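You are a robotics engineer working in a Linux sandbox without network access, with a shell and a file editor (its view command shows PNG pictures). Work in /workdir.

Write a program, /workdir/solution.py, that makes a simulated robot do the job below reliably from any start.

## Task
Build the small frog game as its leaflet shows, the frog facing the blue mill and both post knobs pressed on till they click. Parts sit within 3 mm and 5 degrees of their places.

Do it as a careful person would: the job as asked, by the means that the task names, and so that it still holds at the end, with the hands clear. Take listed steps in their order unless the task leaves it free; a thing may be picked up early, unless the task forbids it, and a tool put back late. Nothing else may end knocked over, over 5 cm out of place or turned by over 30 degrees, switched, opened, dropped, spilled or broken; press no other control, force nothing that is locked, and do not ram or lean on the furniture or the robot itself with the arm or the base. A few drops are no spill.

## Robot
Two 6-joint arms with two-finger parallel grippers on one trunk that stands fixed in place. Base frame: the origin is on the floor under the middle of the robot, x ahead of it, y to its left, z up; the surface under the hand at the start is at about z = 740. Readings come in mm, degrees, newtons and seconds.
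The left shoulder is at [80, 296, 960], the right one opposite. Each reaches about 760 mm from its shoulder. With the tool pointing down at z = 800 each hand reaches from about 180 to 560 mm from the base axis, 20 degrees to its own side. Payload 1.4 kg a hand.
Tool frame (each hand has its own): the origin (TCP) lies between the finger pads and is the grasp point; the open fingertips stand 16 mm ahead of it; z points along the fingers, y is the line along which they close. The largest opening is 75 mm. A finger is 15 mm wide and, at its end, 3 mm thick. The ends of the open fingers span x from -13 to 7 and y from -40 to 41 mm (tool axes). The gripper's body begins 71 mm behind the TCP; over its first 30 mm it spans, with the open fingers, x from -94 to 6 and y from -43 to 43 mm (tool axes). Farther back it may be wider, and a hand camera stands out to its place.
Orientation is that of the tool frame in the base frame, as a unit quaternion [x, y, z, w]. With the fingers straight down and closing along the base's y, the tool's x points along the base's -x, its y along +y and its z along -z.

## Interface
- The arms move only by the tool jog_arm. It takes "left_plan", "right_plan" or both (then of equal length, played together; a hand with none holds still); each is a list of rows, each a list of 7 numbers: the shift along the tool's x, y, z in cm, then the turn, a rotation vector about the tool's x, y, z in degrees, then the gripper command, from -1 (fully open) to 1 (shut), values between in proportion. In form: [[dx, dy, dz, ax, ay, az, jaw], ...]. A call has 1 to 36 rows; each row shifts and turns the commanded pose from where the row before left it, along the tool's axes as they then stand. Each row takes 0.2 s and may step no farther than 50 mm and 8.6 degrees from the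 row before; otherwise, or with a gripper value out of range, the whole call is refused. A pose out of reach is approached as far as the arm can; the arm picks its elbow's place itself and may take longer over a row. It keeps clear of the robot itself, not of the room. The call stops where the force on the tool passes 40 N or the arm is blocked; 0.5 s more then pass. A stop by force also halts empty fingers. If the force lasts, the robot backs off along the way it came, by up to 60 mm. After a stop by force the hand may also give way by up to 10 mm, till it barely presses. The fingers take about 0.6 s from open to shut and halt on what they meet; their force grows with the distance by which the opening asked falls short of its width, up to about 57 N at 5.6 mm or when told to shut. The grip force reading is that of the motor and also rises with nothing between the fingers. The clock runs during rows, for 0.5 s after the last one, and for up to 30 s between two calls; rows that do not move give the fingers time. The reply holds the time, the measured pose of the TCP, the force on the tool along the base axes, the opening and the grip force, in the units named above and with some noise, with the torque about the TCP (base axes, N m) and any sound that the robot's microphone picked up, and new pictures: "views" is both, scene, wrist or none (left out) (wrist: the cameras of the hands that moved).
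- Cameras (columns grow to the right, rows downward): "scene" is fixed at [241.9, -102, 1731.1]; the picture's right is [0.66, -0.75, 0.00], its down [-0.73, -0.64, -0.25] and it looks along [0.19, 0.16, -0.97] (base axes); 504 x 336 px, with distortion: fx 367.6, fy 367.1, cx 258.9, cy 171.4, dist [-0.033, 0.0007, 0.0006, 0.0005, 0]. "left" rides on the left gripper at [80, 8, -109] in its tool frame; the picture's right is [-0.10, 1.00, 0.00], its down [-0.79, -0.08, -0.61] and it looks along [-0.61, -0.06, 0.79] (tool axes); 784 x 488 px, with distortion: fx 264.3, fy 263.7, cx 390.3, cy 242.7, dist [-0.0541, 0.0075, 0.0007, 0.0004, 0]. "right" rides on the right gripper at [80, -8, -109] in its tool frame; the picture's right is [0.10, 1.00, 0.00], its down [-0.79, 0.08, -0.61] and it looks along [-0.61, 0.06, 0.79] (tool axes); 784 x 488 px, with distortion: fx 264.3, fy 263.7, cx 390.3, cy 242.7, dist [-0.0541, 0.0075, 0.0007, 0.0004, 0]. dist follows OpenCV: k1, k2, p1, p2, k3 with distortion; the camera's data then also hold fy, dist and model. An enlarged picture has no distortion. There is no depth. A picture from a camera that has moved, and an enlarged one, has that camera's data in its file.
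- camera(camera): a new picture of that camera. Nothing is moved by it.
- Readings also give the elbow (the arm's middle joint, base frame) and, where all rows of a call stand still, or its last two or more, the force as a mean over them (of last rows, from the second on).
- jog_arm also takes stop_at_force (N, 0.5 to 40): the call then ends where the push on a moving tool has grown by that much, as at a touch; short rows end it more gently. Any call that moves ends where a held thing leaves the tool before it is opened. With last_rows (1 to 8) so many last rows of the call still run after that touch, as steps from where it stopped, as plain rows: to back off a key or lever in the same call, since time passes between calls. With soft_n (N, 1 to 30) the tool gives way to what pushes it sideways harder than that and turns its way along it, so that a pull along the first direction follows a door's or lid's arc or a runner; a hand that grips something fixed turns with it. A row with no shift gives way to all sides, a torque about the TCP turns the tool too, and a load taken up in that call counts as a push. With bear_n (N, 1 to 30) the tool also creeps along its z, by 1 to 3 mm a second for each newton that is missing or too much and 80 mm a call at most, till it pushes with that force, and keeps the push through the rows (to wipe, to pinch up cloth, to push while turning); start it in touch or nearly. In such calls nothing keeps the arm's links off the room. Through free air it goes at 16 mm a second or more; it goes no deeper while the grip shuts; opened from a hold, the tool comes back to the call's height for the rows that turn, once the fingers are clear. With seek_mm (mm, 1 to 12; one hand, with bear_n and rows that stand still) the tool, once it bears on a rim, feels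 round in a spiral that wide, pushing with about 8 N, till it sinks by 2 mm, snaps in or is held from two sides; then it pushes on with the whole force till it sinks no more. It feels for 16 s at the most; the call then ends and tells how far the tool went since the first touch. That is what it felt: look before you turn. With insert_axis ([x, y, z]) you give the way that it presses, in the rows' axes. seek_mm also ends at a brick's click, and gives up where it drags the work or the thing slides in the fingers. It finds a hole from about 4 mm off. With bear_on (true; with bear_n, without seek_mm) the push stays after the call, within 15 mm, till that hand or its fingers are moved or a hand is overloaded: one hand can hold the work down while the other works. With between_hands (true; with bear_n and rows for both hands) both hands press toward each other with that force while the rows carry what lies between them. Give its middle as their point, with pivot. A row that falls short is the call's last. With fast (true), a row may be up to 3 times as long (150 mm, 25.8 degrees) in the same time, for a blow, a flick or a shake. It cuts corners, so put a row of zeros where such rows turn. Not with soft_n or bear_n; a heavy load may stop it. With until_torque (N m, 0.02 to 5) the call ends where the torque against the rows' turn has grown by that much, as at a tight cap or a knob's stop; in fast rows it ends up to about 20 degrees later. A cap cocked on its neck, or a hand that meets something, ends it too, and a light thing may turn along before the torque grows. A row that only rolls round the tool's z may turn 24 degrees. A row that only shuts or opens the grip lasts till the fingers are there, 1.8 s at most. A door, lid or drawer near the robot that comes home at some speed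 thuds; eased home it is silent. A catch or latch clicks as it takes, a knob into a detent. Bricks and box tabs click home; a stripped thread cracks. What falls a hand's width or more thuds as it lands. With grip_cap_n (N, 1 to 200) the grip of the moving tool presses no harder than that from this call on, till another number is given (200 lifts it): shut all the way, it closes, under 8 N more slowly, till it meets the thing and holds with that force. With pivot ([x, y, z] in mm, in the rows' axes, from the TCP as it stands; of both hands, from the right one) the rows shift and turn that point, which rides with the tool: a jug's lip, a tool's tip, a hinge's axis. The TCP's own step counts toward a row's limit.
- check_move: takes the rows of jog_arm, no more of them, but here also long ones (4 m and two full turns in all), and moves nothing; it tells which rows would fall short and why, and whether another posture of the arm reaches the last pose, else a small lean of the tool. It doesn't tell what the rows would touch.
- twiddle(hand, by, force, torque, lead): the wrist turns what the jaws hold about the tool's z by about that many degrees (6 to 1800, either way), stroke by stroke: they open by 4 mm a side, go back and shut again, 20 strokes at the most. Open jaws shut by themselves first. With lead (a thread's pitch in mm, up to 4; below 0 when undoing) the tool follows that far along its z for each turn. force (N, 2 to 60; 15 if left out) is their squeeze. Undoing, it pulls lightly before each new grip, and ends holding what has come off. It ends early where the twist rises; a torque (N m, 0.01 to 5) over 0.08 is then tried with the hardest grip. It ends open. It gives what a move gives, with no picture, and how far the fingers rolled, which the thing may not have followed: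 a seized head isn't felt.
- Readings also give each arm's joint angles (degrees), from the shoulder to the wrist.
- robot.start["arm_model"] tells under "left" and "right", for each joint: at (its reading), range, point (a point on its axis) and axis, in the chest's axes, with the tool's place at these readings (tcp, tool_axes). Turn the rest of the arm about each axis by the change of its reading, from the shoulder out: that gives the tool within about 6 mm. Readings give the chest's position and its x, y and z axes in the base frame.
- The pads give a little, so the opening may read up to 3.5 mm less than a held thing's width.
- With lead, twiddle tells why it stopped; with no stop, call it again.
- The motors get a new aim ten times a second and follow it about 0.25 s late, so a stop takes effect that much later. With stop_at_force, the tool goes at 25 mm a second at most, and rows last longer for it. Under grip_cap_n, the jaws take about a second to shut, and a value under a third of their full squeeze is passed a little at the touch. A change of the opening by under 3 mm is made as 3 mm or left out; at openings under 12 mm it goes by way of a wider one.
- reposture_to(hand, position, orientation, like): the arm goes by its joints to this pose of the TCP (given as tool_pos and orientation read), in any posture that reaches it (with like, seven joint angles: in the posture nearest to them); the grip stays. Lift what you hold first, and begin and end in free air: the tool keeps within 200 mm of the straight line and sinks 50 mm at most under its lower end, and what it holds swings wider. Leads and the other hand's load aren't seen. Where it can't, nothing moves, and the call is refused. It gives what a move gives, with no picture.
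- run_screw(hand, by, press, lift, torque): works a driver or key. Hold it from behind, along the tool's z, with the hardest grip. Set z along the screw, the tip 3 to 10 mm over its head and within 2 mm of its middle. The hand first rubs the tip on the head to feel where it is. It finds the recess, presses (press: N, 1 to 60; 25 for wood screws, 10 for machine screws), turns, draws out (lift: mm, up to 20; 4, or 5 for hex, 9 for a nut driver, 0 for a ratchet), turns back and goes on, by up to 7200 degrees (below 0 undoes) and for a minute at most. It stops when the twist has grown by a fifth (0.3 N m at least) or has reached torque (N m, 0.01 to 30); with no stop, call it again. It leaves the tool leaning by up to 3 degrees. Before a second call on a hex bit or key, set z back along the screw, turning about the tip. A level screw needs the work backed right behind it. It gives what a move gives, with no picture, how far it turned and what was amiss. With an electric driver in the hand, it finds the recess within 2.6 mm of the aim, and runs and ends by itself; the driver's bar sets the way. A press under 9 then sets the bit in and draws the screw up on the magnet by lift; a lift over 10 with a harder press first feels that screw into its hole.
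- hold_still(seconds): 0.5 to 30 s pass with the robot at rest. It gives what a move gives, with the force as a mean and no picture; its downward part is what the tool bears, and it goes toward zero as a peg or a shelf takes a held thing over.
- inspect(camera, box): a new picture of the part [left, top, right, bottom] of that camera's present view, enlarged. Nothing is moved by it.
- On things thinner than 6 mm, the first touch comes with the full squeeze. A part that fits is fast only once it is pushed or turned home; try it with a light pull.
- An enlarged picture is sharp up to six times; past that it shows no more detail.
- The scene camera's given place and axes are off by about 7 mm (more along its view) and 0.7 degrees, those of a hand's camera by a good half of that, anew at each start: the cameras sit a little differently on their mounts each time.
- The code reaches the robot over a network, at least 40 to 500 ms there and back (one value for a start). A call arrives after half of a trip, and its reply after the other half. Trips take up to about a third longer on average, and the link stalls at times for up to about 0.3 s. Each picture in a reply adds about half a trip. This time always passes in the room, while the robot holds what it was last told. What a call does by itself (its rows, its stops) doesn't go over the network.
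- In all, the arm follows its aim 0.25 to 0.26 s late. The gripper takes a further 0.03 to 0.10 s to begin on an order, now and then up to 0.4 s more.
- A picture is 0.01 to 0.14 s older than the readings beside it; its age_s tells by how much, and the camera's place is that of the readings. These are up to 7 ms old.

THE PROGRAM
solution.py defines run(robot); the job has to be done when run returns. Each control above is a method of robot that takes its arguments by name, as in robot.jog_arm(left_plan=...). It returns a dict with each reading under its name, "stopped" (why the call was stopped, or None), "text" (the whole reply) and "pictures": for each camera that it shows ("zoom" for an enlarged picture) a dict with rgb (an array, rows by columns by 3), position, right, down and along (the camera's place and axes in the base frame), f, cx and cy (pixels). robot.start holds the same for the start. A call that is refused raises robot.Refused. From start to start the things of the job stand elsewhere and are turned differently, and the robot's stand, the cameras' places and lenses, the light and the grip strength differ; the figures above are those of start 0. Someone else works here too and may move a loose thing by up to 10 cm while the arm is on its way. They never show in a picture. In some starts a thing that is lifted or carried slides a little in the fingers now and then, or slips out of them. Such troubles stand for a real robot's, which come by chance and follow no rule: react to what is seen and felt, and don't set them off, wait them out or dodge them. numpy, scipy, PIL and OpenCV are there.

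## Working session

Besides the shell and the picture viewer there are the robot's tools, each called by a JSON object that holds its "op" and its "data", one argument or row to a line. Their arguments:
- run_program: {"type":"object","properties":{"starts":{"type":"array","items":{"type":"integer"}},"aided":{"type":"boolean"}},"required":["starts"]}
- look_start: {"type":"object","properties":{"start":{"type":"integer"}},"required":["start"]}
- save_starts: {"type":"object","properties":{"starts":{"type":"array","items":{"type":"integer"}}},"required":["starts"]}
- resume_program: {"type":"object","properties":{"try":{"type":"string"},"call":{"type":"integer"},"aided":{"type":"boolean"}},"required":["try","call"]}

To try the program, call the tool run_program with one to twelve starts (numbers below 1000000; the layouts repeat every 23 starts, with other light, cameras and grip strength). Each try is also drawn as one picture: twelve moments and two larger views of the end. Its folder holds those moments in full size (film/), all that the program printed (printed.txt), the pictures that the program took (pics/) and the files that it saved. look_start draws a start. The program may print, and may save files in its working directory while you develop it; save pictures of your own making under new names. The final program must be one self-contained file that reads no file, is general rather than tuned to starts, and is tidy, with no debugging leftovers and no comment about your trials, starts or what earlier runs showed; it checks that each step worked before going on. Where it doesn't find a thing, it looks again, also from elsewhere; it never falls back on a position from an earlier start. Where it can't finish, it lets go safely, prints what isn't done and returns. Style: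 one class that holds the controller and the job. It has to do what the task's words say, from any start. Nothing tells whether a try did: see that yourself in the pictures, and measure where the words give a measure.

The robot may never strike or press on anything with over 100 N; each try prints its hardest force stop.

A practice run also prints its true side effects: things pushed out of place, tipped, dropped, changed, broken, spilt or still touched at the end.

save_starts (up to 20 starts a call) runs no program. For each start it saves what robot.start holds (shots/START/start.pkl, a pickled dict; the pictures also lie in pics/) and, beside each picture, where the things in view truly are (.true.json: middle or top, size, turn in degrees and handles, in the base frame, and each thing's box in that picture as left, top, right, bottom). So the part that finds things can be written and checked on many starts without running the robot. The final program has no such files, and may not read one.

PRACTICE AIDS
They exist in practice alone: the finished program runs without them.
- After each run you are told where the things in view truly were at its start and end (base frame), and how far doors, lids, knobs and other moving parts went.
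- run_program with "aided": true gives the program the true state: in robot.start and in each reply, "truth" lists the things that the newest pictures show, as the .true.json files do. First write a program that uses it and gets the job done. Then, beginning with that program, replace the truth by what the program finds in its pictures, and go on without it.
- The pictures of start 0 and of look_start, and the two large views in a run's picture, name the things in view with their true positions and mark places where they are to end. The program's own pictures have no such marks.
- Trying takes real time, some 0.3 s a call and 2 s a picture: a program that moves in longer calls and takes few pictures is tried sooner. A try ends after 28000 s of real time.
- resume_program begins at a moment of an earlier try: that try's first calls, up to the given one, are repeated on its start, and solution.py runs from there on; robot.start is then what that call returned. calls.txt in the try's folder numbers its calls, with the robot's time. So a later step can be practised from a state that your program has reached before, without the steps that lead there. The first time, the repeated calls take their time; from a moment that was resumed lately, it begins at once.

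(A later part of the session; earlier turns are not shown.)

```bash
cd /workdir && ls && cat build.sh && wc src/*.py && grep -n "# DEV" src/*.py | wc -l
```

```text
__pycache__
build.sh
dev
notes.txt
pics
runs
shots
solution.py
src
src_039
start0
tab.py
#!/bin/bash
# usage: build.sh [dev tail file]
cd /workdir; python3 - "$@" <<'P'
import sys,glob
parts=[open(f).read().strip('\n') for f in sorted(glob.glob('src/*.py'))+sys.argv[1:]]
out=parts[0]
for p in parts[1:]: out+=('\n\n' if p.startswith('    ') else '\n\n\n')+p
open('solution.py','w').write(out+'\n')
P
   116    527   3825 src/a_math.py
   176   1175   9660 src/b_shapes.py
   246   2095  13987 src/c_kit.py
   198   1628  11810 src/d_vision.py
   131   1043   7160 src/e_arm.py
   291   2098  15880 src/f_find.py
   477   3131  27114 src/g_robot.py
   151   1114   9700 src/h_map.py
   183   1434  12162 src/i_plan.py
   438   3341  26911 src/j_hands.py
   105    559   5128 src/k_job.py
     2      3     44 src/l_run.py
  2514  18148 143381 total
21
```

```bash
cd /workdir && cat src/j_hands.py
```

```text
    # ------------------------------------------------------------ taking and putting

    def approach(self, arm, goal, gap=None):
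        """Goes to where the goal can be looked at from a safe distance, with the fingers at that gap.

        Returns the view from there, and the base's pose as that view has it.
        """
        self.park(arm.other)
        if gap is not None and self.room_on(arm, arm.joints[None], gap)[0] > 12:
            self.set_gap(arm, gap)
            gap = None
        inward = unit((SHOULDER[arm.name] - goal[:3, 3]) * (1, 1, 0))
        stands = self.joints(arm, np.array([pose(up * Z + back * inward) @ goal for up, back in (
            (70, 15), (70, 45), (45, 10), (45, 35), (70, 80), (25, 5), (25, 25), (100, 120), (10, 10))]))
        stands = stands[leeway(arm.name, stands) > 2]
        stands = stands[self.room_on(arm, stands, gap) > 9] if len(stands) else stands
        self.travel(arm, stands[0] if len(stands) else self.joints(arm, goal))
        if gap is not None:
            self.set_gap(arm, gap)
        view, before = self.see(arm), self.base.pose
        base = self.base_in(view) if self.base_shows(view) > 60 else None
        if self.base.pose is not before:
            raise Trouble("the base has been moved")
        return view, before if base is None else base

    def close_views(self, arm, thing, wide=None):
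        """Views that show the part well from where the arm stands; a wide view from there may do."""
        if thing.model.radius < 50:
            return [self.zoom(arm, carry(thing.pose, thing.model.middle), thing.model.radius + 12)]
        return [wide or self.see(arm)]

    def turned_right(self, thing, result, sights, doubt=(4, 10)):
        """The part's fit to the sights, or that of a twin if its colour shows that it is turned another way."""
        model = thing.model
        if not model.twins:
            return result
        covers = [(shape([p]), other.pose) for other in self.others(thing) for p in other.model.pieces if p.colour == model.colour_of]
        blobs = [blob_at(sight, model.colour_of, carry(result.pose, model.middle), 44, covers) for sight in sights]
        return right_twin(model, result, blobs, lambda start: fit(model, start, sights, 5, doubt, 800, True))

    def confirm(self, thing, views, slack, least=0.17):
        """Refines the part's pose on the views, unless it is hidden in the last one.

        If that shows less than the least share of its outline, it is taken off the map. The shiny frog need not show as much.
        """
        model, sights = thing.model, [self.sight(view, thing) for view in views]
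        if fit(model, thing.pose, sights[-1:], 0, STANDING).points < 30:
            return
        starts = [thing.pose] + ([shifted_to_match(views[-1], model, thing.pose, slack * views[-1].focal[0] / 150)] if slack > 6 else [])
        result = best_fit(model, starts, sights, slack, STANDING, 800, True)
        if len(views) > 1 and result.share < 0.75 and not (thing.kind == "sun" and thing.pose[2, 2] > 0.95):
            twins = [result.pose @ twin for twin in model.twins if bottom(model, result.pose @ twin) > min(bottom(model, result.pose), TABLE + 2) - 4]
            result = unless_beaten(result, 1.15, model, twins, sights, 5, STANDING, 800, True)
        result = self.turned_right(thing, result, sights[-1:])
        last = fit(model, result.pose, sights[-1:], 1, STANDING)
        print("confirm", thing.kind, round(result.share, 2), round(last.share, 2), result.points, offset(thing.pose, result.pose))  # DEV
        if last.share < max(least, 0.5 * result.share) * (0.62 if thing.kind == "frog" else 1) and last.points > 25:
            self.lose(thing, "is not where it was")
        before, thing.pose = thing.pose, result.pose
        if max(np.array(apart(*(at @ pose(model.middle) for at in (before, thing.pose)))) / (12, 10)) > 1:
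            raise Trouble("the %s does not lie as it seemed to" % thing.kind)

    def pick(self, move):
        """Grips the part and lifts it free."""
        arm, thing, grip = move.arm, move.thing, move.grip
        thing.pose = move.start
        wide, _ = self.approach(arm, thing.pose @ grip.pose @ BACK, opening_for(grip.width))
        views = self.close_views(arm, thing, wide)
        self.confirm(thing, views, 9)
        self.travel(arm, self.joints(arm, thing.pose @ grip.pose @ BACK))
        views += self.close_views(arm, thing)
        self.confirm(thing, views, 6)
        goal = thing.pose @ grip.pose
        self.home_in(arm, goal @ pose(-16 * Z), goal[:3, 2], [0 * Z], 2.0)
        if thing.model.radius < 50:
            self.confirm(thing, views + self.close_views(arm, thing), 4)
            goal = thing.pose @ grip.pose
        self.home_in(arm, goal, goal[:3, 2], [0 * Z], 1.8)
        miss = apart(self.tool(arm), goal)[0]  # DEV
        at = inverse(self.tool(arm)) @ thing.pose
        self.set_gap(arm, 0)
        print("gripped", thing.kind, grip.width, arm.gap, round(miss, 1))  # DEV
        if arm.gap < (0.6 if thing.kind == "mill" else 3) or grip.square and not -2.2 - min(self.setbacks, 2) < arm.gap - grip.width < 6:
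            self.set_gap(arm, opening_for(grip.width))
            self.glide(arm, [goal @ BACK])
            self.lose(thing, "was not between the fingers as it should be")
        rise = self.rise(thing)
        arm.held, arm.grip, arm.width, thing.seat = thing, at, max(arm.gap + 2, grip.width * grip.square), None
        arm.guesses, arm.unsure = [squared(at, grip)] + [at] * ("board" not in thing.kind), not grip.square
        holder = next((other for other in self.things if other.kind == "board holder" and gap_between(thing, other) < 3), None)
        if holder and "board" in thing.kind and thing.pose[2, 2] > 0.95:
            self.unslot(arm, holder)
        elif not self.glide(arm, [raised(self.tool(arm), rise)]):
            raise Trouble("the %s does not come free" % thing.kind)
        self.check_grip(arm)

    def unslot(self, arm, holder):
        """Draws the held board out of its holder. If it jams so that the holder comes along, it is tried with another lean."""
        staying = [holder] + [thing for thing in self.loose("side board", "back board") if thing is not arm.held and gap_between(thing, holder) < 3]

        def support(view, height):
            """How well the view shows what is to stay at that height over its place."""
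            world = self.sight(view, *staying)[2] + [(thing.model, raised(thing.pose, height)) for thing in staying]
            results = [fit(model, at, [(view, view.camera, [other for other in world if other[1] is not at])], 7, (5, 5))
                       for model, at in world[-len(staying):]]
            return sum(result.score * result.share for result in results)

        tool = self.tool(arm)
        board = tool @ arm.guesses[0]
        inward = board[:3, 1] * (1 if board[:3, 1] @ (holder.pose[:3, 3] - board[:3, 3]) > 0 else -1)
        hinge = pose(carry(board, 9 * Z))
        for lean in (1.5, 4, -1.5):
            upright = hinge @ spin(unit(np.cross(Z, inward)) * (lean + np.degrees(np.arcsin(inward[2])))) @ inverse(hinge) @ tool
            if self.glide(arm, [upright, raised(upright, 30)]):
                view = self.see(arm)
                print("  unslot", lean, round(np.degrees(inward[2]), 1), round(support(view, 0)), round(support(view, 24)))  # DEV
                if support(view, 24) < 1.5 * support(view, 0) + 10:
                    return
            self.glide(arm, [upright], 4)
        raise Trouble("the %s does not come out of its holder" % self.let_go(arm).kind)

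    def check_grip(self, arm, views=None):
        """Measures how the part lies in the hand: as it was taken, or slid or swung between the pads if that fits better.

        The hand's own camera hardly sees such a slide: with it alone that has to fit far better, and leaves the arm unsure.
        A board's faces and the sun's always lie flat on the pads.
        """
        thing, model, tool = arm.held, arm.held.model, self.tool(arm)
        if arm.gap < np.clip(arm.width - 4, 0.5, 3.5):
            self.lose(thing, "has slipped out of the fingers")
        sights = [self.sight(view, thing) for view in views or self.close_views(arm, thing)]
        axes, middle, alone = block_diag(tool[:3, :3], tool[:3, :3]), pose(model.middle), len(sights) == 1
        askew = 0.4 if "board" in thing.kind or thing.kind == "sun" and arm.gap < 10 else 2.5
        doubt, free = (axes @ np.diag(np.array([mm, 1.2, mm, askew, angle, askew]) ** -2) @ axes.T for mm, angle in ((2.5, 3), (5, 12)))
        steps = np.diag([2 if alone else 4, 2, 4, 4, 5, 3])[[True, True, not alone, askew > 1, not alone, askew > 1]]
        if "board" in thing.kind and not alone:
            steps = np.vstack([steps, [(x, 0, 8, 0, 0, 0) for x in (-6, 0, 6)]])
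        pads, how = tool @ PADS, (sights, 3, doubt, 900, True)
        taken = best_fit(model, tool @ np.array(arm.guesses + [arm.grip] * (not alone)), *how)
        taken = hopped(taken, pads, steps, model, *how)
        starts = [tool @ arm.grip] if arm.unsure else []
        if taken.share < 0.7:
            ray = unit(carry(taken.pose, model.middle) - sights[-1][1][:3, 3])
            depths = (-5, 0, 5) if model.radius < 50 else (0,)
            starts += [pose(mm * ray) @ pads @ spin(angle * Y) @ inverse(pads) @ taken.pose for mm in depths for angle in (-14, -7, 0, 7, 14)]
            starts += [taken.pose @ twin for twin in model.twins]
        if taken.share < 0.5:
            swings = (12, 26) if model.radius > 50 and alone else (12, 26, 42, 60)
            slips = [spin(side * angle * Y) for angle in swings for side in (1, -1)] + list(pose(7 * np.array([0 * X, X, -X, Z])))
            starts.append(best_fit(model, pads @ np.array(slips) @ inverse(PADS) @ arm.guesses[0], sights, 7, free, 400, True).pose)
        best = unless_beaten(taken, 1.25 if alone else 1.1, model, starts, *how)
        if best is not taken and not alone:
            best = hopped(best, pads, steps, model, *how)
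        likely = taken if alone and best.score * best.share < 2 * taken.score * taken.share else best
        result = self.turned_right(thing, likely, sights, free)
        print("  in hand", round(result.share, 2), result.points, offset(arm.grip @ middle, inverse(tool) @ result.pose @ middle), len(sights), *([] if best is taken else ["taken", round(taken.share, 2), taken.points, "other", round(best.share, 2), best.points, offset(inverse(tool) @ taken.pose @ middle, inverse(tool) @ best.pose @ middle)]))  # DEV
        arm.grip, thing.pose = inverse(tool) @ result.pose, result.pose
        arm.unsure |= best is not taken or result is not taken
        if not alone or result is not likely:
            arm.guesses = [arm.grip]

    def height(self, thing, goal):
        return (carry(thing.pose, thing.model.middle) - carry(goal, thing.model.middle))[2]

    def lower(self, arm, goal, height, step=3.0):
        """Aims the held part at so many mm over its goal; tells how high over it it has come."""
        self.glide(arm, [raised(goal, height) @ inverse(arm.grip)], step)
        return self.height(arm.held, goal)

    def wiggle(self, arm, goal, height, circles):
        """Leads the held part, which bears on something, round circles so wide till it has sunk to that height over its goal.

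        Tells how high over the goal it then is; infinitely, if it has come down beside it.
        """
        thing, middle = arm.held, pose(arm.held.model.middle)
        miss = offset(thing.pose @ middle, goal @ middle)
        for circle in circles:
            if -miss[2] < height or self.clicked or norm(miss[3:]) > 6 or arm.force[2] > 25 or arm.adrift:
                break
            step = np.r_[np.clip(0.7 * miss[:2], -2, 2), -1.5, np.clip(0.5 * miss[3:], -1, 1)]
            self.nudge(arm, step, carry(arm.grip, thing.model.middle), circle)
            miss = offset(thing.pose @ middle, goal @ middle)
            print("  wiggle", circle, -miss, arm.force, self.clicked)  # DEV
        return -miss[2] if norm(miss[:2]) < 8 else np.inf

    def press(self, arm, seat):
        """Presses the held knob straight down, harder and harder, till it clicks."""
        rest = arm.joints
        give = yielding(arm.name, self.tool(arm), carry(arm.held.pose, arm.held.model.middle), -Z)
        try:
            for newtons in range(3, 43, 3):
                if self.clicked or arm.adrift or apart(self.tool(arm), self.tool(arm, rest))[1] > 7:
                    break
                self.play(arm, rest + np.outer((newtons - 1.5, newtons), give))
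                print("  press", newtons, offset(self.tool(arm, rest), self.tool(arm)), arm.force, self.clicked)  # DEV
        finally:
            if self.clicked:
                self.pressed.add(seat)

    def let_go(self, arm):
        """Eases the grip where the part stands, opens at first only so far that it can settle, and backs off from it."""
        self.relax(arm)
        thing, arm.held = arm.held, None
        for gap in (0, arm.width + 4.5):
            self.set_gap(arm, gap, 3)
        tools = self.tool(arm) @ pose(np.outer((0, 0.5, 1), BACK[:3, 3]))
        gaps = [opening_for(arm.width, spare) for spare in SPARE]
        self.set_gap(arm, max(gaps, key=lambda gap: round(min(2, *self.hand_room(tools, gap, self.others(thing))))))
        self.glide(arm, [self.tool(arm) @ BACK])
        return thing

    def set_down(self, move):
        """Puts the held part on the table."""
        arm, goal = move.arm, move.goal
        self.approach(arm, raised(goal, 25) @ inverse(arm.grip))
        self.travel(arm, self.joints(arm, raised(goal, 25) @ inverse(arm.grip)))
        self.check_grip(arm)
        self.home_in(arm, raised(goal, 8) @ inverse(arm.grip), -Z, carry(arm.grip, arm.held.model.corners), 2.0)
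        height = self.lower(arm, goal, 3)
        for aim in np.arange(0.5, -10, -2.5):
            before, height = height, self.lower(arm, goal, aim)
            print("down", aim, round(height, 1), arm.force)  # DEV
            if aim < 0 and before - height < 1 and aim + 1.5 < height < 4 - aim / 2:
                break
        print("  lean", np.degrees(arm.held.pose[2, :2] - goal[2, :2]))  # DEV
        thing = self.let_go(arm)
        self.confirm(thing, self.close_views(arm, thing), 7, 0.45)
        thing.pose = settled(thing.model, thing.pose)

    def watch(self, arm):
        """Takes the other arm to where it sees the base and, from the side, the held part. Returns that arm, or None."""
        other, thing = arm.other, arm.held
        joints = self.lookouts(other)
        points = np.vstack([carry(thing.pose, thing.model.corners), carry(self.base.pose, np.c_[square(0, 0, 180), [DECK] * 4])])
        quality, ways = self.seen_from(other, joints, points)
        gains = quality.mean(1) * ramp(np.abs(ways[:, :-4].mean(1) @ self.tool(arm)[:3, 1]), 0.2, 0.6)
        for lower in (0, thing.model.lift + HOVER):
            gains *= room_between({other.name: joints, arm.name: self.joints(arm, raised(self.tool(arm), -lower))}) > 45
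        best, back = np.argsort(-gains)[:30], inverse(self.tool(arm))
        for k in best:
            eye = self.camera(other, joints[k])[:3, 3]
            gains[k] *= 1 - hidden(gripper(round(arm.gap)), carry(back, eye), carry(back @ thing.pose, thing.model.skin[::9])).mean()
        gains[best] *= self.room_on(other, joints[best]) > 15
        k = best[gains[best].argmax()]
        print("watch", round(gains[k], 2), self.camera(other, joints[k])[:3, 3])  # DEV
        if gains[k] < 0.1 or self.route(other, joints[k]) is None:
            return None
        self.travel(other, joints[k])
        return other

    def sight_base(self, arm, thing, watcher, expected):
        """The base's pose as the arm's camera has it, most exactly near the part, and the views that show the part best.

        Where the hand hides most of the base, what shows has to bear out the expected pose.
        """
        wide = self.see(arm)
        close = self.close_views(arm, thing, wide)
        found = self.base_in(wide)
        model, sights = self.built([wide] + [view for view in close if view is not wide])
        if found is not None and self.base_shows(wide) > 70:
            result = fit(model, found, sights, 2, (3, 1), 1500, True)
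        else:
            result = fit(model, expected, sights, 4, (2, 0.4), 1500, True)
            print("  little base", found is None, self.base_shows(wide), round(result.share, 2), result.points, offset(expected, result.pose))  # DEV
            if result.share < 0.2:
                raise Trouble("the base is not in sight")
        side = watcher and self.see(watcher)
        seen = side and self.find_base(side)
        if seen is not None:
            close = [tied(view, seen, result.pose) for view in self.close_views(watcher, thing, side)] + close
        return result.pose, close

    def seat(self, move):
        """Lines the held part up over its seat and lowers it into it. A side board comes up to the tall post from the front."""
        arm, thing, model = move.arm, move.thing, move.thing.model

        def hover(base, more=0):
            return raised(base @ move.goal, model.lift + HOVER + more) @ inverse(arm.grip)

        def off_line(base):
            return norm((carry(thing.pose, feet) - carry(base @ move.goal, feet))[:, :2]).max()

        fronts = [pose(-mm * Y) for mm in ((14, 9, 5) if thing.kind == "side board" else ())]
        front = next((at for at in fronts if leeway(arm.name, self.joints(arm, hover(self.base.pose @ at, 3))) > 1), np.eye(4))
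        wide, seen = self.approach(arm, hover(self.base.pose @ front, 3))
        self.check_grip(arm, self.close_views(arm, thing, wide))
        self.travel(arm, self.joints(arm, hover(seen @ front, 3)))
        heights = carry(move.goal, model.corners)[:, 2]
        feet, watcher = model.corners[heights < heights.min() + 14], None
        for shift in [0 * X, 0 * X] + list(self.random.permutation([1.5 * X, -1.5 * X, 1.5 * Y, -1.5 * Y])[:2]):
            for _ in range(3):
                watcher = watcher or (self.watch(arm) if "board" in thing.kind or arm.unsure else None)
                seen, views = self.sight_base(arm, thing, watcher, seen)
                base = seen @ pose(shift)
                self.check_grip(arm, views)
                if self.hand_room(self.base.pose @ move.goal @ inverse(arm.grip)[None], arm.width, self.others(thing))[0] < -3:
                    raise Trouble("the %s has shifted in the fingers" % thing.kind)
                miss = off_line(base)
                print("hover", thing.kind, offset(base @ move.goal, thing.pose), round(miss, 2))  # DEV
                if miss > 0.9:
                    self.home_in(arm, hover(base), -Z, carry(arm.grip, feet), 0.8)
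                if miss < 3.5:
                    break
            if off_line(base) < 5 and self.insert(arm, base @ move.goal, move.seat):
                self.let_go(arm)
                thing.pose, thing.seat = self.base.pose @ move.goal, move.seat
                return self.check_seat(arm, thing, watcher, seen)
            self.glide(arm, [hover(base, 3)])
            arm.unsure = True
        raise Trouble("the %s does not go into its place" % thing.kind)

    def insert(self, arm, goal, seat):
        """Lowers the held part into its seat, wiggling it where it catches; a knob is pressed on till it clicks.

        Tells whether it is home. A board may be left to slide down the last bit.
        """
        kind, entered = arm.held.kind, arm.held.model.lift - 5
        self.clicked = False
        self.lower(arm, goal, entered - 4, 2.0)
        print("entered", offset(goal, arm.held.pose), arm.force)  # DEV
        if self.wiggle(arm, goal, entered, (4, 6, 7) if kind == "knob" else (4, 7, 10, 13)) > entered:
            return False
        self.lower(arm, goal, -3, 4.0)
        print("lowered", offset(goal, arm.held.pose), arm.force)  # DEV
        if kind != "knob":
            return self.wiggle(arm, goal, 1.2, (4, 6, 8, 8)) < (6 if "board" in kind else 2.5)
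        if self.wiggle(arm, goal, 2.5, (3, 5)) < 4:
            self.press(arm, seat)
        return seat in self.pressed

    def sits(self, thing, views):
        """The seated part's fit to the views, and whether that shows it well in its place. The mill is free to turn."""
        model, sights, middle = thing.model, [self.sight(view, thing) for view in views], pose(thing.model.middle)
        turns = spin(np.outer((0, 22, 45, 68) if thing.kind == "mill" else (0,), X))
        result = best_fit(model, thing.pose @ middle @ turns @ inverse(middle), sights, 4, (3, 4), 900)
        if result.share < 0.45:
            lifted = best_fit(model, [raised(thing.pose, model.lift * share) for share in (0.5, 1)], sights, 6, (6, 8), 900)
            result = lifted if lifted.score > 1.3 * result.score else result
        result = self.turned_right(thing, result, sights)
        result.well = result.share > 0.25 and in_place(thing.kind, result.pose, thing.pose)
        print("sits", thing.kind, result.well, round(result.share, 2), result.points, offset(thing.pose @ middle, result.pose @ middle))  # DEV
        return result

    def check_seat(self, arm, thing, watcher, base):
        """Makes sure by sight that the part just let go sits in its place."""
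        try:
            base, views = self.sight_base(arm, thing, watcher, base)
            well = self.sits(thing, [tied(view, base, self.base.pose) for view in views]).well
        except Trouble:
            well = False
        if not well:
            self.verify([thing])

    def locked(self, thing):
        """Whether the seated part has clicked on or lies under another."""
        over = {"knob": "knob", "rail": "knob", "back board": "rail"}.get(thing.kind)
        return any(other.kind == over and other.seat is not None for other in self.things)

    def verify(self, things):
        """Looks at these seated parts from two sides. One that is out of its place is loose again, or lost."""
        things = [thing for thing in things if not self.locked(thing)]
        tops = [carry(thing.pose, thing.model.middle) + (thing.model.middle[2] + 3) * Z for thing in things]
        views = [[] for _ in things]
        for arm, quality in self.tour(np.array(tops), 2, most=4) if things else ():
            wide = self.see(arm)
            base = self.base_in(wide)
            for thing, seen in itertools.compress(zip(things, views), (quality > 0.15) & (base is not None)):
                seen += [tied(view, base, self.base.pose) for view in self.close_views(arm, thing, wide)]
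        for thing, seen in zip(things, views):
            result = self.sits(thing, seen) if seen else None
            if result and result.points > 40 and not result.well:
                if result.share < 0.25:
                    self.lose(thing, "is not in its place")
                thing.pose, thing.seat = result.pose, None
                raise Trouble("the %s does not sit right" % thing.kind)

    def stroke_for(self, goal):
        """How best to draw the base toward the robot and its goal, with the shut fingertips in a round hole of the deck.

        Returns the arm, its tool's pose on the base and the stroke's length, which is to turn the base by no more than 5 degrees.
        """
        options = []
        for hole, arm in itertools.product(ROUND_HOLES, self.arms.values()):
            here, there = (carry(at, (*hole, DECK)) for at in (self.base.pose, goal))
            lever = here[1] - self.base.pose[1, 3]
            leeway_left = 5 - np.sign(lever) * offset(goal, self.base.pose)[5]
            length = min(here[0] - there[0], np.radians(leeway_left) * (110 ** 2 + lever ** 2) / max(abs(lever), 12))
            tools = pose(here - 12 * Z, TURNS[TURNS[:, 2, 2] < -0.85]) @ pose(-15.5 * Z)
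            costs = sum(ease(arm.name, arm.errors, pose(-mm * X) @ tools, 40) for mm in (0, length)) + 8 * tools[:, 2, 2] - length / 3
            good = np.isfinite(costs) & (length > 4)
            if good.any():
                rooms = np.minimum(self.hand_room(raised(tools[good], 22), 0, self.things), 6 + self.hand_room(tools[good], 0, self.others(self.base)))
                options += [(cost, arm, tool, length) for cost, tool, room in zip(costs[good], tools[good], rooms) if room > 8]
        if not options:
            raise Trouble("no hand can get hold of the base")
        _, arm, tool, length = min(options, key=lambda option: option[0])
        return arm, inverse(self.base.pose) @ tool, length

    def drag(self, arm, length):
        """Draws the tool toward the robot against a steady load, by adding to the motors' aim what they lag."""
        start = self.tool(arm)
        give, extra = yielding(arm.name, start, start[:3, 3], -X), np.zeros(6)
        for _ in range(14 + int(length / 4)):
            done = start[0, 3] - self.tool(arm)[0, 3]
            print("pull", round(done, 1), offset(start, self.tool(arm)), arm.force)  # DEV
            if done > length - 2 or arm.adrift or arm.force[0] > 22:
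                break
            wanted = self.joints(arm, pose(-min(done + 8, length + 2) * X) @ start)
            self.play(arm, [wanted + extra])
            stuck = start[0, 3] - self.tool(arm)[0, 3] < done + 2
            extra += 0.7 * (wanted - arm.joints) + 0.8 * stuck * give
        self.relax(arm)

    def pull_base(self, length):
        """Draws the base so much nearer, stroke by stroke."""
        goal = pose(-length * X) @ self.base.pose
        for _ in range(3 + length // 12):
            arm, hook, stroke = self.stroke_for(goal)
            self.approach(arm, raised(self.base.pose @ hook, 34), 0)
            self.travel(arm, self.joints(arm, raised(self.base.pose @ hook, 34)))
            start = self.base_in(self.see(arm))
            if start is None:
                raise Trouble("the base is not in sight")
            self.home_in(arm, raised(start @ hook, 17), -Z, [0 * Z], 2)
            self.glide(arm, [start @ hook], 5)
            self.drag(arm, stroke + 11)
            self.glide(arm, [pose(6 * X) @ self.tool(arm), pose(6 * X + 34 * Z) @ self.tool(arm)])
            before = self.base.pose
            self.move_base(pose(-0.7 * stroke * X) @ before)
            end = self.find_base(self.see(arm))
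            if end is None:
                raise Trouble("the base is not in sight")
            self.move_base(levelled(end @ inverse(start) @ before))
            self.pulled += before[0, 3] - self.base.pose[0, 3]
            print("stroke", arm.name, round(stroke), offset(before, self.base.pose), offset(goal, self.base.pose))  # DEV
            if self.base.pose[0, 3] < goal[0, 3] + 8:
                return
        raise Trouble("the base does not come nearer")
```

```bash
cd /workdir && cat src/g_robot.py
```

```text
# ---------------------------------------------------------------- the controller and the job

FRICTION = np.array([0.19, 0.65, 0.48, 0.32, 0.29, 0.24])   # degrees by which a moving joint trails its aim
PARKED = {"left": np.array([12.0, -12, 100, 80, 0, 0]), "right": np.array([-12.0, -12, 100, 80, 0, 0])}
HOVER = 5.0         # mm over its first touch at which a part is lined up
STANDING = np.diag(np.array([6, 6, 4.5, 2, 2, 4]) ** -2.0)   # how well the pose of a part on the map is known
MOVED = 14.0        # mm by which the base has to seem off its place to count as moved
MOST_PULL = 100.0   # mm by which the base may be drawn nearer
REGRIP = 4.0        # what putting a part down and taking it anew costs in a plan


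class Trouble(Exception):
    """A step did not work."""


class FrogGame:
    """Drives the two arms, keeps a map of the table and builds the game."""

    def __init__(self, robot):
        self.robot = robot
        self.random = np.random.default_rng(0)
        self.things = []
        self.base = None
        self.bare = None
        self.lost_at = np.array([400.0, 0.0, TABLE])
        self.vain_searches = 0
        self.clicked = False
        self.pressed = set()
        self.setbacks = 0
        self.pulled = 0.0
        self.sightings = []
        self.arms = {hand: Record(name=hand, errors=np.zeros(18), bias=np.zeros(6), sense=np.zeros(6), adrift=True,
                                  jaw=-1.0, held=None, grip=None, guesses=[], unsure=False, width=0.0,
                                  lookouts=np.zeros((0, 6))) for hand in HANDS}
        self.note(robot.start)
        for arm in self.arms.values():
            view = make_view(robot.start["pictures"][arm.name])
            arm.other = self.arms[HANDS[arm.name == "left"]]
            arm.aim, arm.balance = arm.read, grey_balance(view, arm.read)
            arm.told_mount = arm.mount = inverse(arm.read) @ view.camera

    # ------------------------------------------------------------ moving

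    def note(self, reply):
        """Takes the readings of a reply."""
        self.reply = reply
        for hand, arm in self.arms.items():
            if hand + "_tool_pos" in reply:
                arm.gap, arm.force, arm.angles = (reply[hand + name] for name in ("_finger_gap", "_ft_force", "_joint angles"))
                self.follow(arm, pose(reply[hand + "_tool_pos"], Rotation.from_quat(reply[hand + "_orientation"]).as_matrix()))

    def follow(self, arm, read):
        """Takes a reading of the tool's pose."""
        arm.read, arm.joints = read, joints_for(arm.name, read, True) - arm.sense * PLAY
        if arm.held:
            arm.held.pose = self.tool(arm) @ arm.grip

    def tool(self, arm, joints=None):
        """The tool's true pose."""
        return true_tool(arm.name, arm.errors, arm.joints if joints is None else joints)

    def joints(self, arm, tools):
        """The joint readings for the poses; a pose that is a little too far is drawn toward the shoulder."""
        joints = readings_for(arm.name, arm.errors, tools)
        inward = unit(SHOULDER[arm.name] - carry(tools, -LINKS[5]))
        for mm in (1, 2.5, 5, 8):
            short = ~(joints[..., 2:3] > LOWEST[2])
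            if short.any():
                joints = np.where(short, readings_for(arm.name, arm.errors, pose(mm * inward) @ tools), joints)
        return joints

    def check_reach(self, arm, joints):
        if leeway(arm.name, joints).min() < -2:
            raise Trouble("the %s arm does not reach" % arm.name)

    def play(self, arm, path, **options):
        """Leads the joints through the path, a row a step, aiming ahead by their friction. Tells whether it ran to its end."""
        turned_at, aims = arm.joints, []
        for joints in path:
            moving = np.abs(joints - turned_at) > 0.1
            arm.sense = np.where(moving, np.sign(joints - turned_at), arm.sense)
            turned_at = np.where(moving, joints, turned_at)
            aims.append(tool_at(arm.name, joints + stretching(joints) @ arm.bias + arm.sense * (FRICTION + PLAY)))
        return self.aim_at(arm, aims, **options)

    def aim_at(self, arm, aims, **options):
        """Leads the robot's aim through these poses. Tells whether it ran to its end."""
        rows = []
        for aim in aims:
            count = int(max(np.array(apart(arm.aim, aim)) / (48, 8.3))) + 1
            for goal in between(arm.aim, aim, np.arange(1, count + 1) / count):
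                step, arm.aim = inverse(arm.aim) @ goal, goal
                rows.append([*(step[:3, 3] / 10).tolist(), *turn_of(step).tolist(), arm.jaw])
        for first in range(0, len(rows), 36):
            if not self.jog(arm, rows[first:first + 36], **options):
                return False
        return True

    def jog(self, arm, rows, **options):
        self.note(self.robot.jog_arm(**{arm.name + "_plan": rows}, **options))
        self.clicked |= any(sound in str(self.reply.get("heard")) for sound in ("snap", "click"))
        if self.reply["stopped"] or "out of reach" in self.reply["text"]:
            arm.aim, arm.adrift, arm.sense = arm.read, True, np.zeros(6)
            if arm.held and "left the tool" in self.reply["text"]:
                self.lose(arm.held, "has slipped out of the fingers")
            return False
        return True

    def anchor(self, arm):
        """After a stop the robot's aim is not known exactly: sets it anew, to where the arm stands."""
        if arm.adrift:
            try:
                aim = arm.read
                self.note(self.robot.reposture_to(hand=arm.name, position=aim[:3, 3].tolist(), like=list(arm.angles),
                                                  orientation=Rotation.from_matrix(aim[:3, :3]).as_quat().tolist()))
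                arm.aim, arm.adrift, arm.sense = aim, False, np.zeros(6)
            except self.robot.Refused:
                pass

    def learn_bias(self, arm, wanted, rate):
        arm.bias = np.clip(arm.bias + rate * np.linalg.solve(stretching(wanted), wanted - arm.joints), -1.5, 1.5)

    def set_gap(self, arm, gap, newtons=200):
        arm.jaw = float(np.clip(1 - 2 * gap / WIDEST, -1, 1))
        self.jog(arm, [[0, 0, 0, 0, 0, 0, arm.jaw]] * 2, grip_cap_n=newtons)

    # ------------------------------------------------------------ keeping clear

    def others(self, *things):
        return [other for other in self.things if all(other is not thing for thing in things)]

    def room(self, balls, things, beyond=16.0):
        """The least room between each set of balls (..., n, 4) and the things, the table and the trunk, up to beyond."""
        columns = np.ascontiguousarray(balls.reshape(-1, 4).T)
        x, y, z, radii = columns
        to_trunk = np.hypot(np.maximum(x - TRUNK[0, 0], 0), np.maximum(z - TRUNK[0, 2], 0))
        room = np.minimum(np.minimum(z - TABLE, to_trunk), beyond + radii)
        lows, highs = columns[:3] - (radii + beyond), columns[:3] + (radii + beyond)
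        lowest, highest = lows.min(1), highs.max(1)
        for thing in things:
            corners = carry(thing.pose, thing.model.corners)
            low, high = corners.min(0), corners.max(0)
            if (low < highest).all() and (high > lowest).all():
                near = np.flatnonzero(lows[2] < high[2])
                for k in range(2):
                    near = near[(lows[k, near] < high[k]) & (highs[k, near] > low[k])]
                room[near] = np.minimum(room[near], distance_to(thing.model, carry(inverse(thing.pose), columns[:3, near].T)))
        return (room - radii).reshape(balls.shape[:-1]).min(-1)

    def hand_room(self, tools, gap, things, beyond=16.0):
        """The least room round the hand at each of many poses."""
        return np.concatenate([self.room(hand_at(tools[k:k + 150], gap), things, beyond) for k in range(0, len(tools), 150)])

    def room_on(self, arm, joints, gap=None, shy=0):
        """The least room round the arm and its load at each of these postures, also while the fingers go to that gap.

        The other arm counts as nearer by shy mm.
        """
        load = carry(arm.grip, arm.held.model.skin[::2]) if arm.held else None
        gaps = [arm.gap] if gap is None else np.linspace(arm.gap, gap, 3)
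        balls = np.concatenate([hand_at(self.tool(arm, joints), between_fingers, load) for between_fingers in gaps], -2)
        return np.minimum(self.room(balls, self.others(arm.held)), room_between({arm.name: joints, arm.other.name: arm.other.joints}) - shy)

    def steps(self, arm, corners, length):
        """Postures along straight joint moves through the corners, so many mm (or a sixth as many degrees) apart."""
        fine = np.vstack([np.linspace(a, b, 40)[:-1] for a, b in zip(corners, corners[1:])] + [corners[-1]])
        tools = tool_at(arm.name, fine)
        far, angle = apart(tools[:-1], tools[1:])
        way = np.r_[0, np.cumsum(np.maximum(far, 6 * angle) + 1e-6)]
        marks = np.linspace(0, way[-1], int(way[-1] / length) + 2)
        return np.stack([np.interp(marks, way, column) for column in fine.T], 1), marks

    def route(self, arm, goal):
        """Corners of a short joint path to the goal that keeps clear of everything."""
        start = arm.joints
        ends = np.minimum(self.room_on(arm, np.array([start, goal]), shy=22), 14) - 1.5

        def clear(corners):
            path, marks = self.steps(arm, corners, 9)
            needed = np.minimum(14, np.minimum(ends[0] + 0.12 * marks, ends[1] + 0.12 * (marks[-1] - marks)))
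            return (leeway(arm.name, path) > min(0, *leeway(arm.name, path[[0, -1]])) - 0.5).all() and all(
                (self.room_on(arm, path[k::4], shy=22) >= needed[k::4]).all() for k in range(min(4, len(path))))

        def above(joints, height):
            risen = self.joints(arm, raised(self.tool(arm, joints), height))
            return risen if leeway(arm.name, risen) > 0 else joints + height * np.array([0, -0.2, 0.12, 0.04, 0, 0])

        heights = sorted(itertools.product((0, 30, 70, 120, 180), repeat=2), key=sum)
        options = [[start, above(start, a), above(goal, b), goal] for a, b in heights]
        for _ in range(150):
            a, b = self.random.uniform(10, 180, 2)
            wander = self.random.normal(size=(2, 6)) * (5, 4, 4, 5, 8, 10)
            options.append([start, above(start, a) + wander[0] * a / 120, above(goal, b) + wander[1] * b / 120, goal])
        for corners in options:
            if clear(corners):
                return corners
        return None

    def travel(self, arm, goal):
        """Takes the arm to these joint readings through free air."""
        self.check_reach(arm, goal)
        self.anchor(arm)
        if room_between({arm.name: goal, arm.other.name: arm.other.joints}) < 25 and goal is not PARKED[arm.name]:
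            self.park(arm.other)
        corners = self.route(arm, goal)
        if corners is None:
            if goal is PARKED[arm.name] or not self.park(arm.other):
                raise Trouble("no clear way for the %s arm" % arm.name)
            return self.travel(arm, goal)
        path, _ = self.steps(arm, corners, 30 if arm.held else 40)
        path = np.vstack([path[:1] + (path[1] - path[0]) / 3, path[1:-1], path[-1:] + (path[-2] - path[-1]) / 4, path[-1:]])
        if not self.play(arm, path):
            raise Trouble("the %s arm was stopped on its way" % arm.name)
        self.learn_bias(arm, goal, 0.25)

    def park(self, arm):
        """Takes the arm out of the way; tells whether it had to move."""
        away = np.abs(arm.joints - PARKED[arm.name]).max() > 5
        if away:
            self.travel(arm, PARKED[arm.name])
        return away

    def glide(self, arm, goals, step=7.0, **options):
        """Takes the tool through the poses in straight lines, so many mm a row. Tells whether it was not stopped."""
        self.anchor(arm)
        tools = [self.tool(arm)]
        for goal in goals:
            count = int(max(np.array(apart(tools[-1], goal)) / (step, 2.5))) + 1
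            tools += list(between(tools[-1], goal, np.arange(1, count + 1) / count))
        path = self.joints(arm, np.array(tools[1:]))
        self.check_reach(arm, path)
        return self.play(arm, path, **options)

    def home_in(self, arm, goal, way, points, tolerance):
        """Brings the tool to the pose along the way, again and again till the points, in its frame, are in line with their places."""
        for attempt in range(4):
            if not self.glide(arm, [moved(goal, np.r_[-7 * way, 0, 0, 0]), goal], 5):
                raise Trouble("the %s hand was stopped" % arm.name)
            self.learn_bias(arm, self.joints(arm, goal), 0.6)
            misses = carry(self.tool(arm), points) - carry(goal, points)
            if norm(np.cross(misses, way)).max() < tolerance * (1 + attempt / 4) and np.abs(misses @ way).max() < 3:
                return

    def nudge(self, arm, step, focus, wiggle):
        """Shifts and turns the aim by the step, about a point of the tool, and then leads it round a level circle that wide."""
        path = self.joints(arm, moved(self.tool(arm) @ pose(focus), [0 * step, step]) @ pose(-focus))
        self.check_reach(arm, path[1:])
        reads, motors = tool_at(arm.name, path), joints_for(arm.name, arm.read, True)
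        circle = [(*point, 0) for point in ring(wiggle, 8) if wiggle] + [0 * Z]
        self.aim_at(arm, pose(circle) @ reads[1] @ inverse(reads[0]) @ arm.aim)
        arm.sense = np.clip(arm.sense + (joints_for(arm.name, arm.read, True) - motors) / np.maximum(PLAY, 0.1), -1, 1)
        self.follow(arm, arm.read)

    def relax(self, arm):
        """Takes the arm's aim back to where it stands, so that it presses on nothing."""
        self.anchor(arm)
        arm.sense = np.zeros(6)
        self.play(arm, np.array([arm.joints]))

    # ------------------------------------------------------------ looking

    def view_of(self, arm, picture):
        view = make_view(picture, arm.balance)
        self.follow(arm, view.camera @ inverse(arm.told_mount))
        view.arm, view.joints, view.camera = arm, arm.joints, self.camera(arm, arm.joints)
        view.hand = [(gripper(round(arm.gap)), inverse(self.mount(arm)))]
        view.other_hand = [(gripper(round(arm.other.gap)), self.tool(arm.other))]
        view.free = 1 - sheet(view, *view.hand[0], 3)
        return view

    def mount(self, arm, errors=None):
        return arm.mount @ moved(np.eye(4), (arm.errors if errors is None else errors)[12:])

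    def camera(self, arm, joints, errors=None):
        """The camera's true pose."""
        errors = arm.errors if errors is None else errors
        return true_tool(arm.name, errors, joints) @ self.mount(arm, errors)

    def see(self, arm):
        arm.view = self.view_of(arm, self.robot.camera(camera=arm.name)["pictures"][arm.name])
        return arm.view

    def zoom(self, arm, point, radius):
        """An enlarged picture of a ball round the point."""
        inside = carry(inverse(self.camera(arm, arm.joints)), point)
        wide = arm.view
        half = np.clip(radius * wide.focal[0] * norm(inside) / max(inside[2], 30) ** 2, 41, 240) * wide.size / wide.size[1]
        middle = np.clip(project(wide, inside), half, wide.size - half)
        box = [int(value) for value in (*(middle - half), *(middle + half))]
        return self.view_of(arm, self.robot.inspect(camera=arm.name, box=box)["pictures"]["zoom"])

    def sight(self, view, *but):
        """The view, its camera's pose and all that may hide something in it."""
        others = [(model, view.camera @ at) for model, at in view.hand]
        return view, view.camera, others + view.other_hand + [(thing.model, thing.pose) for thing in self.others(*but)]

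    def calibrate_mount(self, arm):
        """Finds the camera's place on the hand from the open fingers' outline."""
        self.see(arm)
        model = shape(fingers(arm.gap, FINGER[:3]))
        sights = [(self.zoom(arm, carry(self.tool(arm), (0, 0, -10)), 48), arm.mount, [])]
        starts = [pose((x, y, x * 0.7)) for x in (-7, 0, 7) for y in (-7, 0, 7)]
        rough = max((fit(model, start, sights, 10, (10, 0.4), 500) for start in starts), key=lambda result: result.share)
        if rough.share > 0.25:
            arm.mount = inverse(fit(model, pose(rough.pose[:3, 3]), sights, 3, (8, 0.4), 900).pose) @ arm.mount

    def explain(self, story, ahead=15):
        """The arms' errors and the base's last place that best explain these sightings, each with the number of its place.

        The search starts with the arms' footings so many mm ahead or, with None, from the present errors.
        """
        sightings = Record(**{key: np.array([vars(s)[key] for s in story]) for key in vars(story[0])})
        _, firsts, sightings.place = np.unique(sightings.place, return_index=True, return_inverse=True)
        groups = [(arm, rows_of(sightings, sightings.hand == hand)) for hand, arm in self.arms.items() if hand in sightings.hand]
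        doubt = np.r_[[1.3, 1, 1, 2.5, 2.5, 2.5], [12, 7, 5, 0.6, 1.2, 1.0], [1, 1, 1, 0.4, 0.4, 0.4]]
        middle, split = pose(60 * Z), 18 * len(groups)

        def bases(values):
            places = values[split:].reshape(-1, 3)
            return pose(np.c_[places[:, :2], np.full(len(places), TABLE)], turn(places[:, 2:] * Z))

        def misses(values):
            out = []
            for (arm, group), errors in zip(groups, values[:split].reshape(-1, 18)):
                seen = self.camera(arm, group.joints, errors) @ group.seen
                trust = np.outer(group.weight, 1 / np.repeat((0.6, 0.15), 3))
                out += [(offset(bases(values)[group.place] @ middle, seen @ middle) * trust).ravel(), errors / doubt]
            return np.concatenate(out)

        guesses = {arm.name: ahead * np.eye(18)[6] if ahead else arm.errors for arm, _ in groups}
        firsts = [self.camera(self.arms[s.hand], s.joints, guesses[s.hand]) @ s.seen for s in (story[k] for k in firsts)]
        values, misfit = minimised(misses, np.r_[np.ravel([*guesses.values()]), np.ravel([(*at[:2, 3], heading(at)) for at in firsts])])
        return Record(story=story, misfit=misfit, cost=misfit + 22 * len(firsts) - 27 * len(story), base=bases(values)[-1],
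                      errors=list(zip([arm for arm, _ in groups], values[:split].reshape(-1, 18))))

    def calibrate(self, view):
        """Uses the base in this view to calibrate the arms, allowing for its having been moved or mistaken."""
        at = self.find_base(view)
        if at is None:
            return
        self.base = self.base or self.add("base", at)
        seen, place = inverse(view.camera) @ at, self.sightings[-1].place if self.sightings else 0
        weight = min(np.count_nonzero(visible_outline(view, self.base.model, seen, view.hand, 500).kind) / 420, 1) ** 1.5
        story = self.sightings + [Record(hand=view.arm.name, joints=view.joints, seen=seen, weight=weight, place=place)]
        plain, others = min((self.explain(story, ahead) for ahead in (None, 15, -10)), key=lambda explanation: explanation.cost), []
        if place > story[0].place:
            before = max(s.place for s in story if s.place < place)
            others += [[changed(s, place=min(s.place, before)) for s in story], [s for s in story if s.place != before]]
        if plain.misfit > 15 + 2 * len(story):
            for k in range(len(story)):
                others += [story[:k] + [changed(s, place=place + 1) for s in story[k:]], story[:k] + story[k + 1:] or story]
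        best = min([plain, *map(self.explain, others)], key=lambda explanation: explanation.cost)
        for arm, errors in best.errors:
            arm.errors = errors
        self.sightings, self.base.pose = best.story, best.base
        self.misfit = best.misfit; self.base_moves = [s.place for s in best.story]  # DEV

    def move_base(self, at):
        for thing in self.things:
            if thing.seat is not None:
                thing.pose = at @ inverse(self.base.pose) @ thing.pose
        self.base.pose = at

    def add(self, kind, at):
        self.things.append(Record(kind=kind, model=KIT[kind], pose=at, seat=None))
        return self.things[-1]

    def built(self, views):
        """One model of the base and the parts that sit firmly on it, and the sights of it in these views."""
        parts = [thing for thing in self.things if thing.seat is not None and thing.kind not in ("frog", "mill")]
        return assembly(tuple(sorted((part.kind, part.seat) for part in parts))), [self.sight(view, self.base, *parts) for view in views]

    def sighted(self, arm):
        """On how many sightings of the base the arm's calibration rests."""
        return sum(sighting.hand == arm.name for sighting in self.sightings)

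    def find_base(self, view):
        """The base's pose as this view has it, or None. Where it is not expected, it has to show far better."""
        def expected(result):
            return self.sighted(view.arm) > 3 and max(np.array(apart(result.pose, self.base.pose)) / (MOVED, 20)) < 1

        def convincing(result):
            points, share = (70, 0.25) if expected(result) else (150, 0.38) if self.base else (300, 0.5 - 0.05 * self.setbacks)
            return result.points > points and result.share > share

        def best_of(results, starts, degrees):
            guesses = [guess for at in starts for guess in (at, shifted_to_match(view, model, at, 30))]
            results = results + [fit(model, guess, sights, 20, (20, degrees)) for guess in guesses]
            return max(results, key=lambda result: result.score * result.share * (1.8 if expected(result) else 1))

        model, sights = self.built([view])
        best = self.base and best_of([fit(model, self.base.pose, sights, 6, (20, 2))], [self.base.pose], 2)
        if not (best and expected(best) and convincing(best)):
            best = best_of([best] if best else [], standing_poses(KIT["base"], [view], [], 4), 20)
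            best = best_of([best], best.pose @ spin(np.outer((90, 180, 270), Z)), 20)
        return fit(model, best.pose, sights, 4, (20, 3), 1500).pose if convincing(best) else None

    def lookouts(self, arm):
        """Postures high over the table from which the camera looks down."""
        while len(arm.lookouts) < 2400:
            joints = self.random.uniform((-65, -15, 16, 5, -45, -110), (65, 72, 125, 96, 45, 110), (5000, 6))
            tools = tool_at(arm.name, joints)
            points = carry(tools, [(0, 62, -68), (0, -62, -68), (-94, 62, -68), (-94, -62, -68), (0, 41, 16), (0, -41, 16), (95, 0, -110)])
            lowest = points[..., 2].min(1)
            good = (lowest > TABLE + 185) & (lowest < TABLE + 290) & (tools[:, 2, 2] < -0.65)
            good &= (points[..., 0].min(1) > 150) & (points[..., 0].max(1) < 650) & (np.abs(points[..., 1]).max(1) < 480)
            arm.lookouts = np.vstack([arm.lookouts, joints[good & (leeway(arm.name, joints) > 3)]])
        return arm.lookouts

    def seen_from(self, arm, joints, points):
        """How well each point shows from each posture, from 0 to 1, and the directions in which it is seen."""
        cameras = self.camera(arm, joints)
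        inside = carry(inverse(cameras), points)
        pixels = project(arm.view, inside)
        free = sample(cv2.erode(arm.view.free, np.ones((25, 25), np.uint8)), pixels) * within(arm.view, pixels, 35) * (inside[..., 2] > 80)
        ways = unit(points - cameras[:, None, :3, 3])
        return free * ramp(norm(inside), 560, 300) * ramp(-ways[..., 2], 0.45, 0.8), ways

    def tour(self, points, times, most=8, arms=None, elbow=180):
        """Moves from lookout to lookout till each point has been seen so many times, from different sides.

        At each it yields the arm and how well each point shows from there. The elbow is bent by so many degrees at most.
        """
        lacking, earlier = np.full(len(points), float(times)), []
        for _ in range(most):
            best = None
            for arm in arms or self.arms.values():
                joints = self.lookouts(arm)[self.lookouts(arm)[:, 2] < elbow]
                quality, ways = self.seen_from(arm, joints, points)
                gains = np.minimum(quality, lacking)
                for old_quality, old_ways in earlier:
                    gains *= 1 - np.minimum(2 * old_quality, 0.9) * ramp((ways * old_ways).sum(-1), 0.85, 0.97)
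                whim = self.random.uniform(0, min(self.setbacks, 3) / 10, len(joints))
                gains = gains.sum(1) * (1 - 0.002 * np.abs(joints - arm.joints).max(1) - whim)
                for k in np.argsort(-gains)[:25]:
                    eye = self.camera(arm, joints[k])[:3, 3]
                    shown = ~np.any([hidden(t.model, carry(inverse(t.pose), eye), carry(inverse(t.pose), points))
                                     for t in self.things if t.model.radius > 80 and t.pose[2, 2] > 0.9] + [quality[k] == 0], 0)
                    gain = gains[k] * (quality[k] * lacking * shown).sum() / max((quality[k] * lacking).sum(), 1e-6)
                    if best is None or gain > best[0]:
                        best = gain, arm, joints[k], quality[k] * shown, ways[k].copy()
            gain, arm, joints, quality, ways = best
            if gain < 0.15:
                return
            self.travel(arm, joints)
            useful = quality * (lacking > 0.1)
            lacking = np.maximum(lacking - np.minimum(2 * quality, 1), 0)
            earlier.append((quality, ways))
            yield arm, useful

    def survey(self):
        """Begins the map anew: calibrates both arms on the base and returns wide views of the whole table."""
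        views, self.things, self.sightings, self.base, self.bare = [], [], [], None, None
        grid = table_grid(50).reshape(-1, 3)
        for arm in self.arms.values():
            arm.errors = np.zeros(18)
            self.travel(arm, PARKED[arm.name] + (0, 10, -10, -15, 0, 0))
            self.calibrate_mount(arm)
        for arm in self.arms.values():
            self.park(arm.other)
            side = grid[(grid[:, 0] > 180) & (grid[:, 0] < 720) & (np.abs(grid[:, 1] - SHOULDER[arm.name][1] * 0.6) < 290)]
            for _ in self.tour(side, 3, most=6, arms=[arm]):
                views.append(self.see(arm))
                self.calibrate(views[-1])
        for arm in reversed(self.arms.values()) if self.base else ():
            self.park(arm.other)
            for count, elbow in ((6, 180), (8, 28)):
                corners = carry(self.base.pose, [(x, y, DECK + 35) for x in (-70, 70) for y in (-70, 50)])
                lacking = max(count - self.sighted(arm), 2)
                for _ in self.tour(corners, lacking, lacking, [arm], elbow):
                    views.append(self.see(arm))
                    self.calibrate(views[-1])
        if min(map(self.sighted, self.arms.values())) < 6 - self.setbacks:
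            raise Trouble("the base is not in sight")
        for view in views:
            view.camera = self.camera(view.arm, view.joints)
        return views
```

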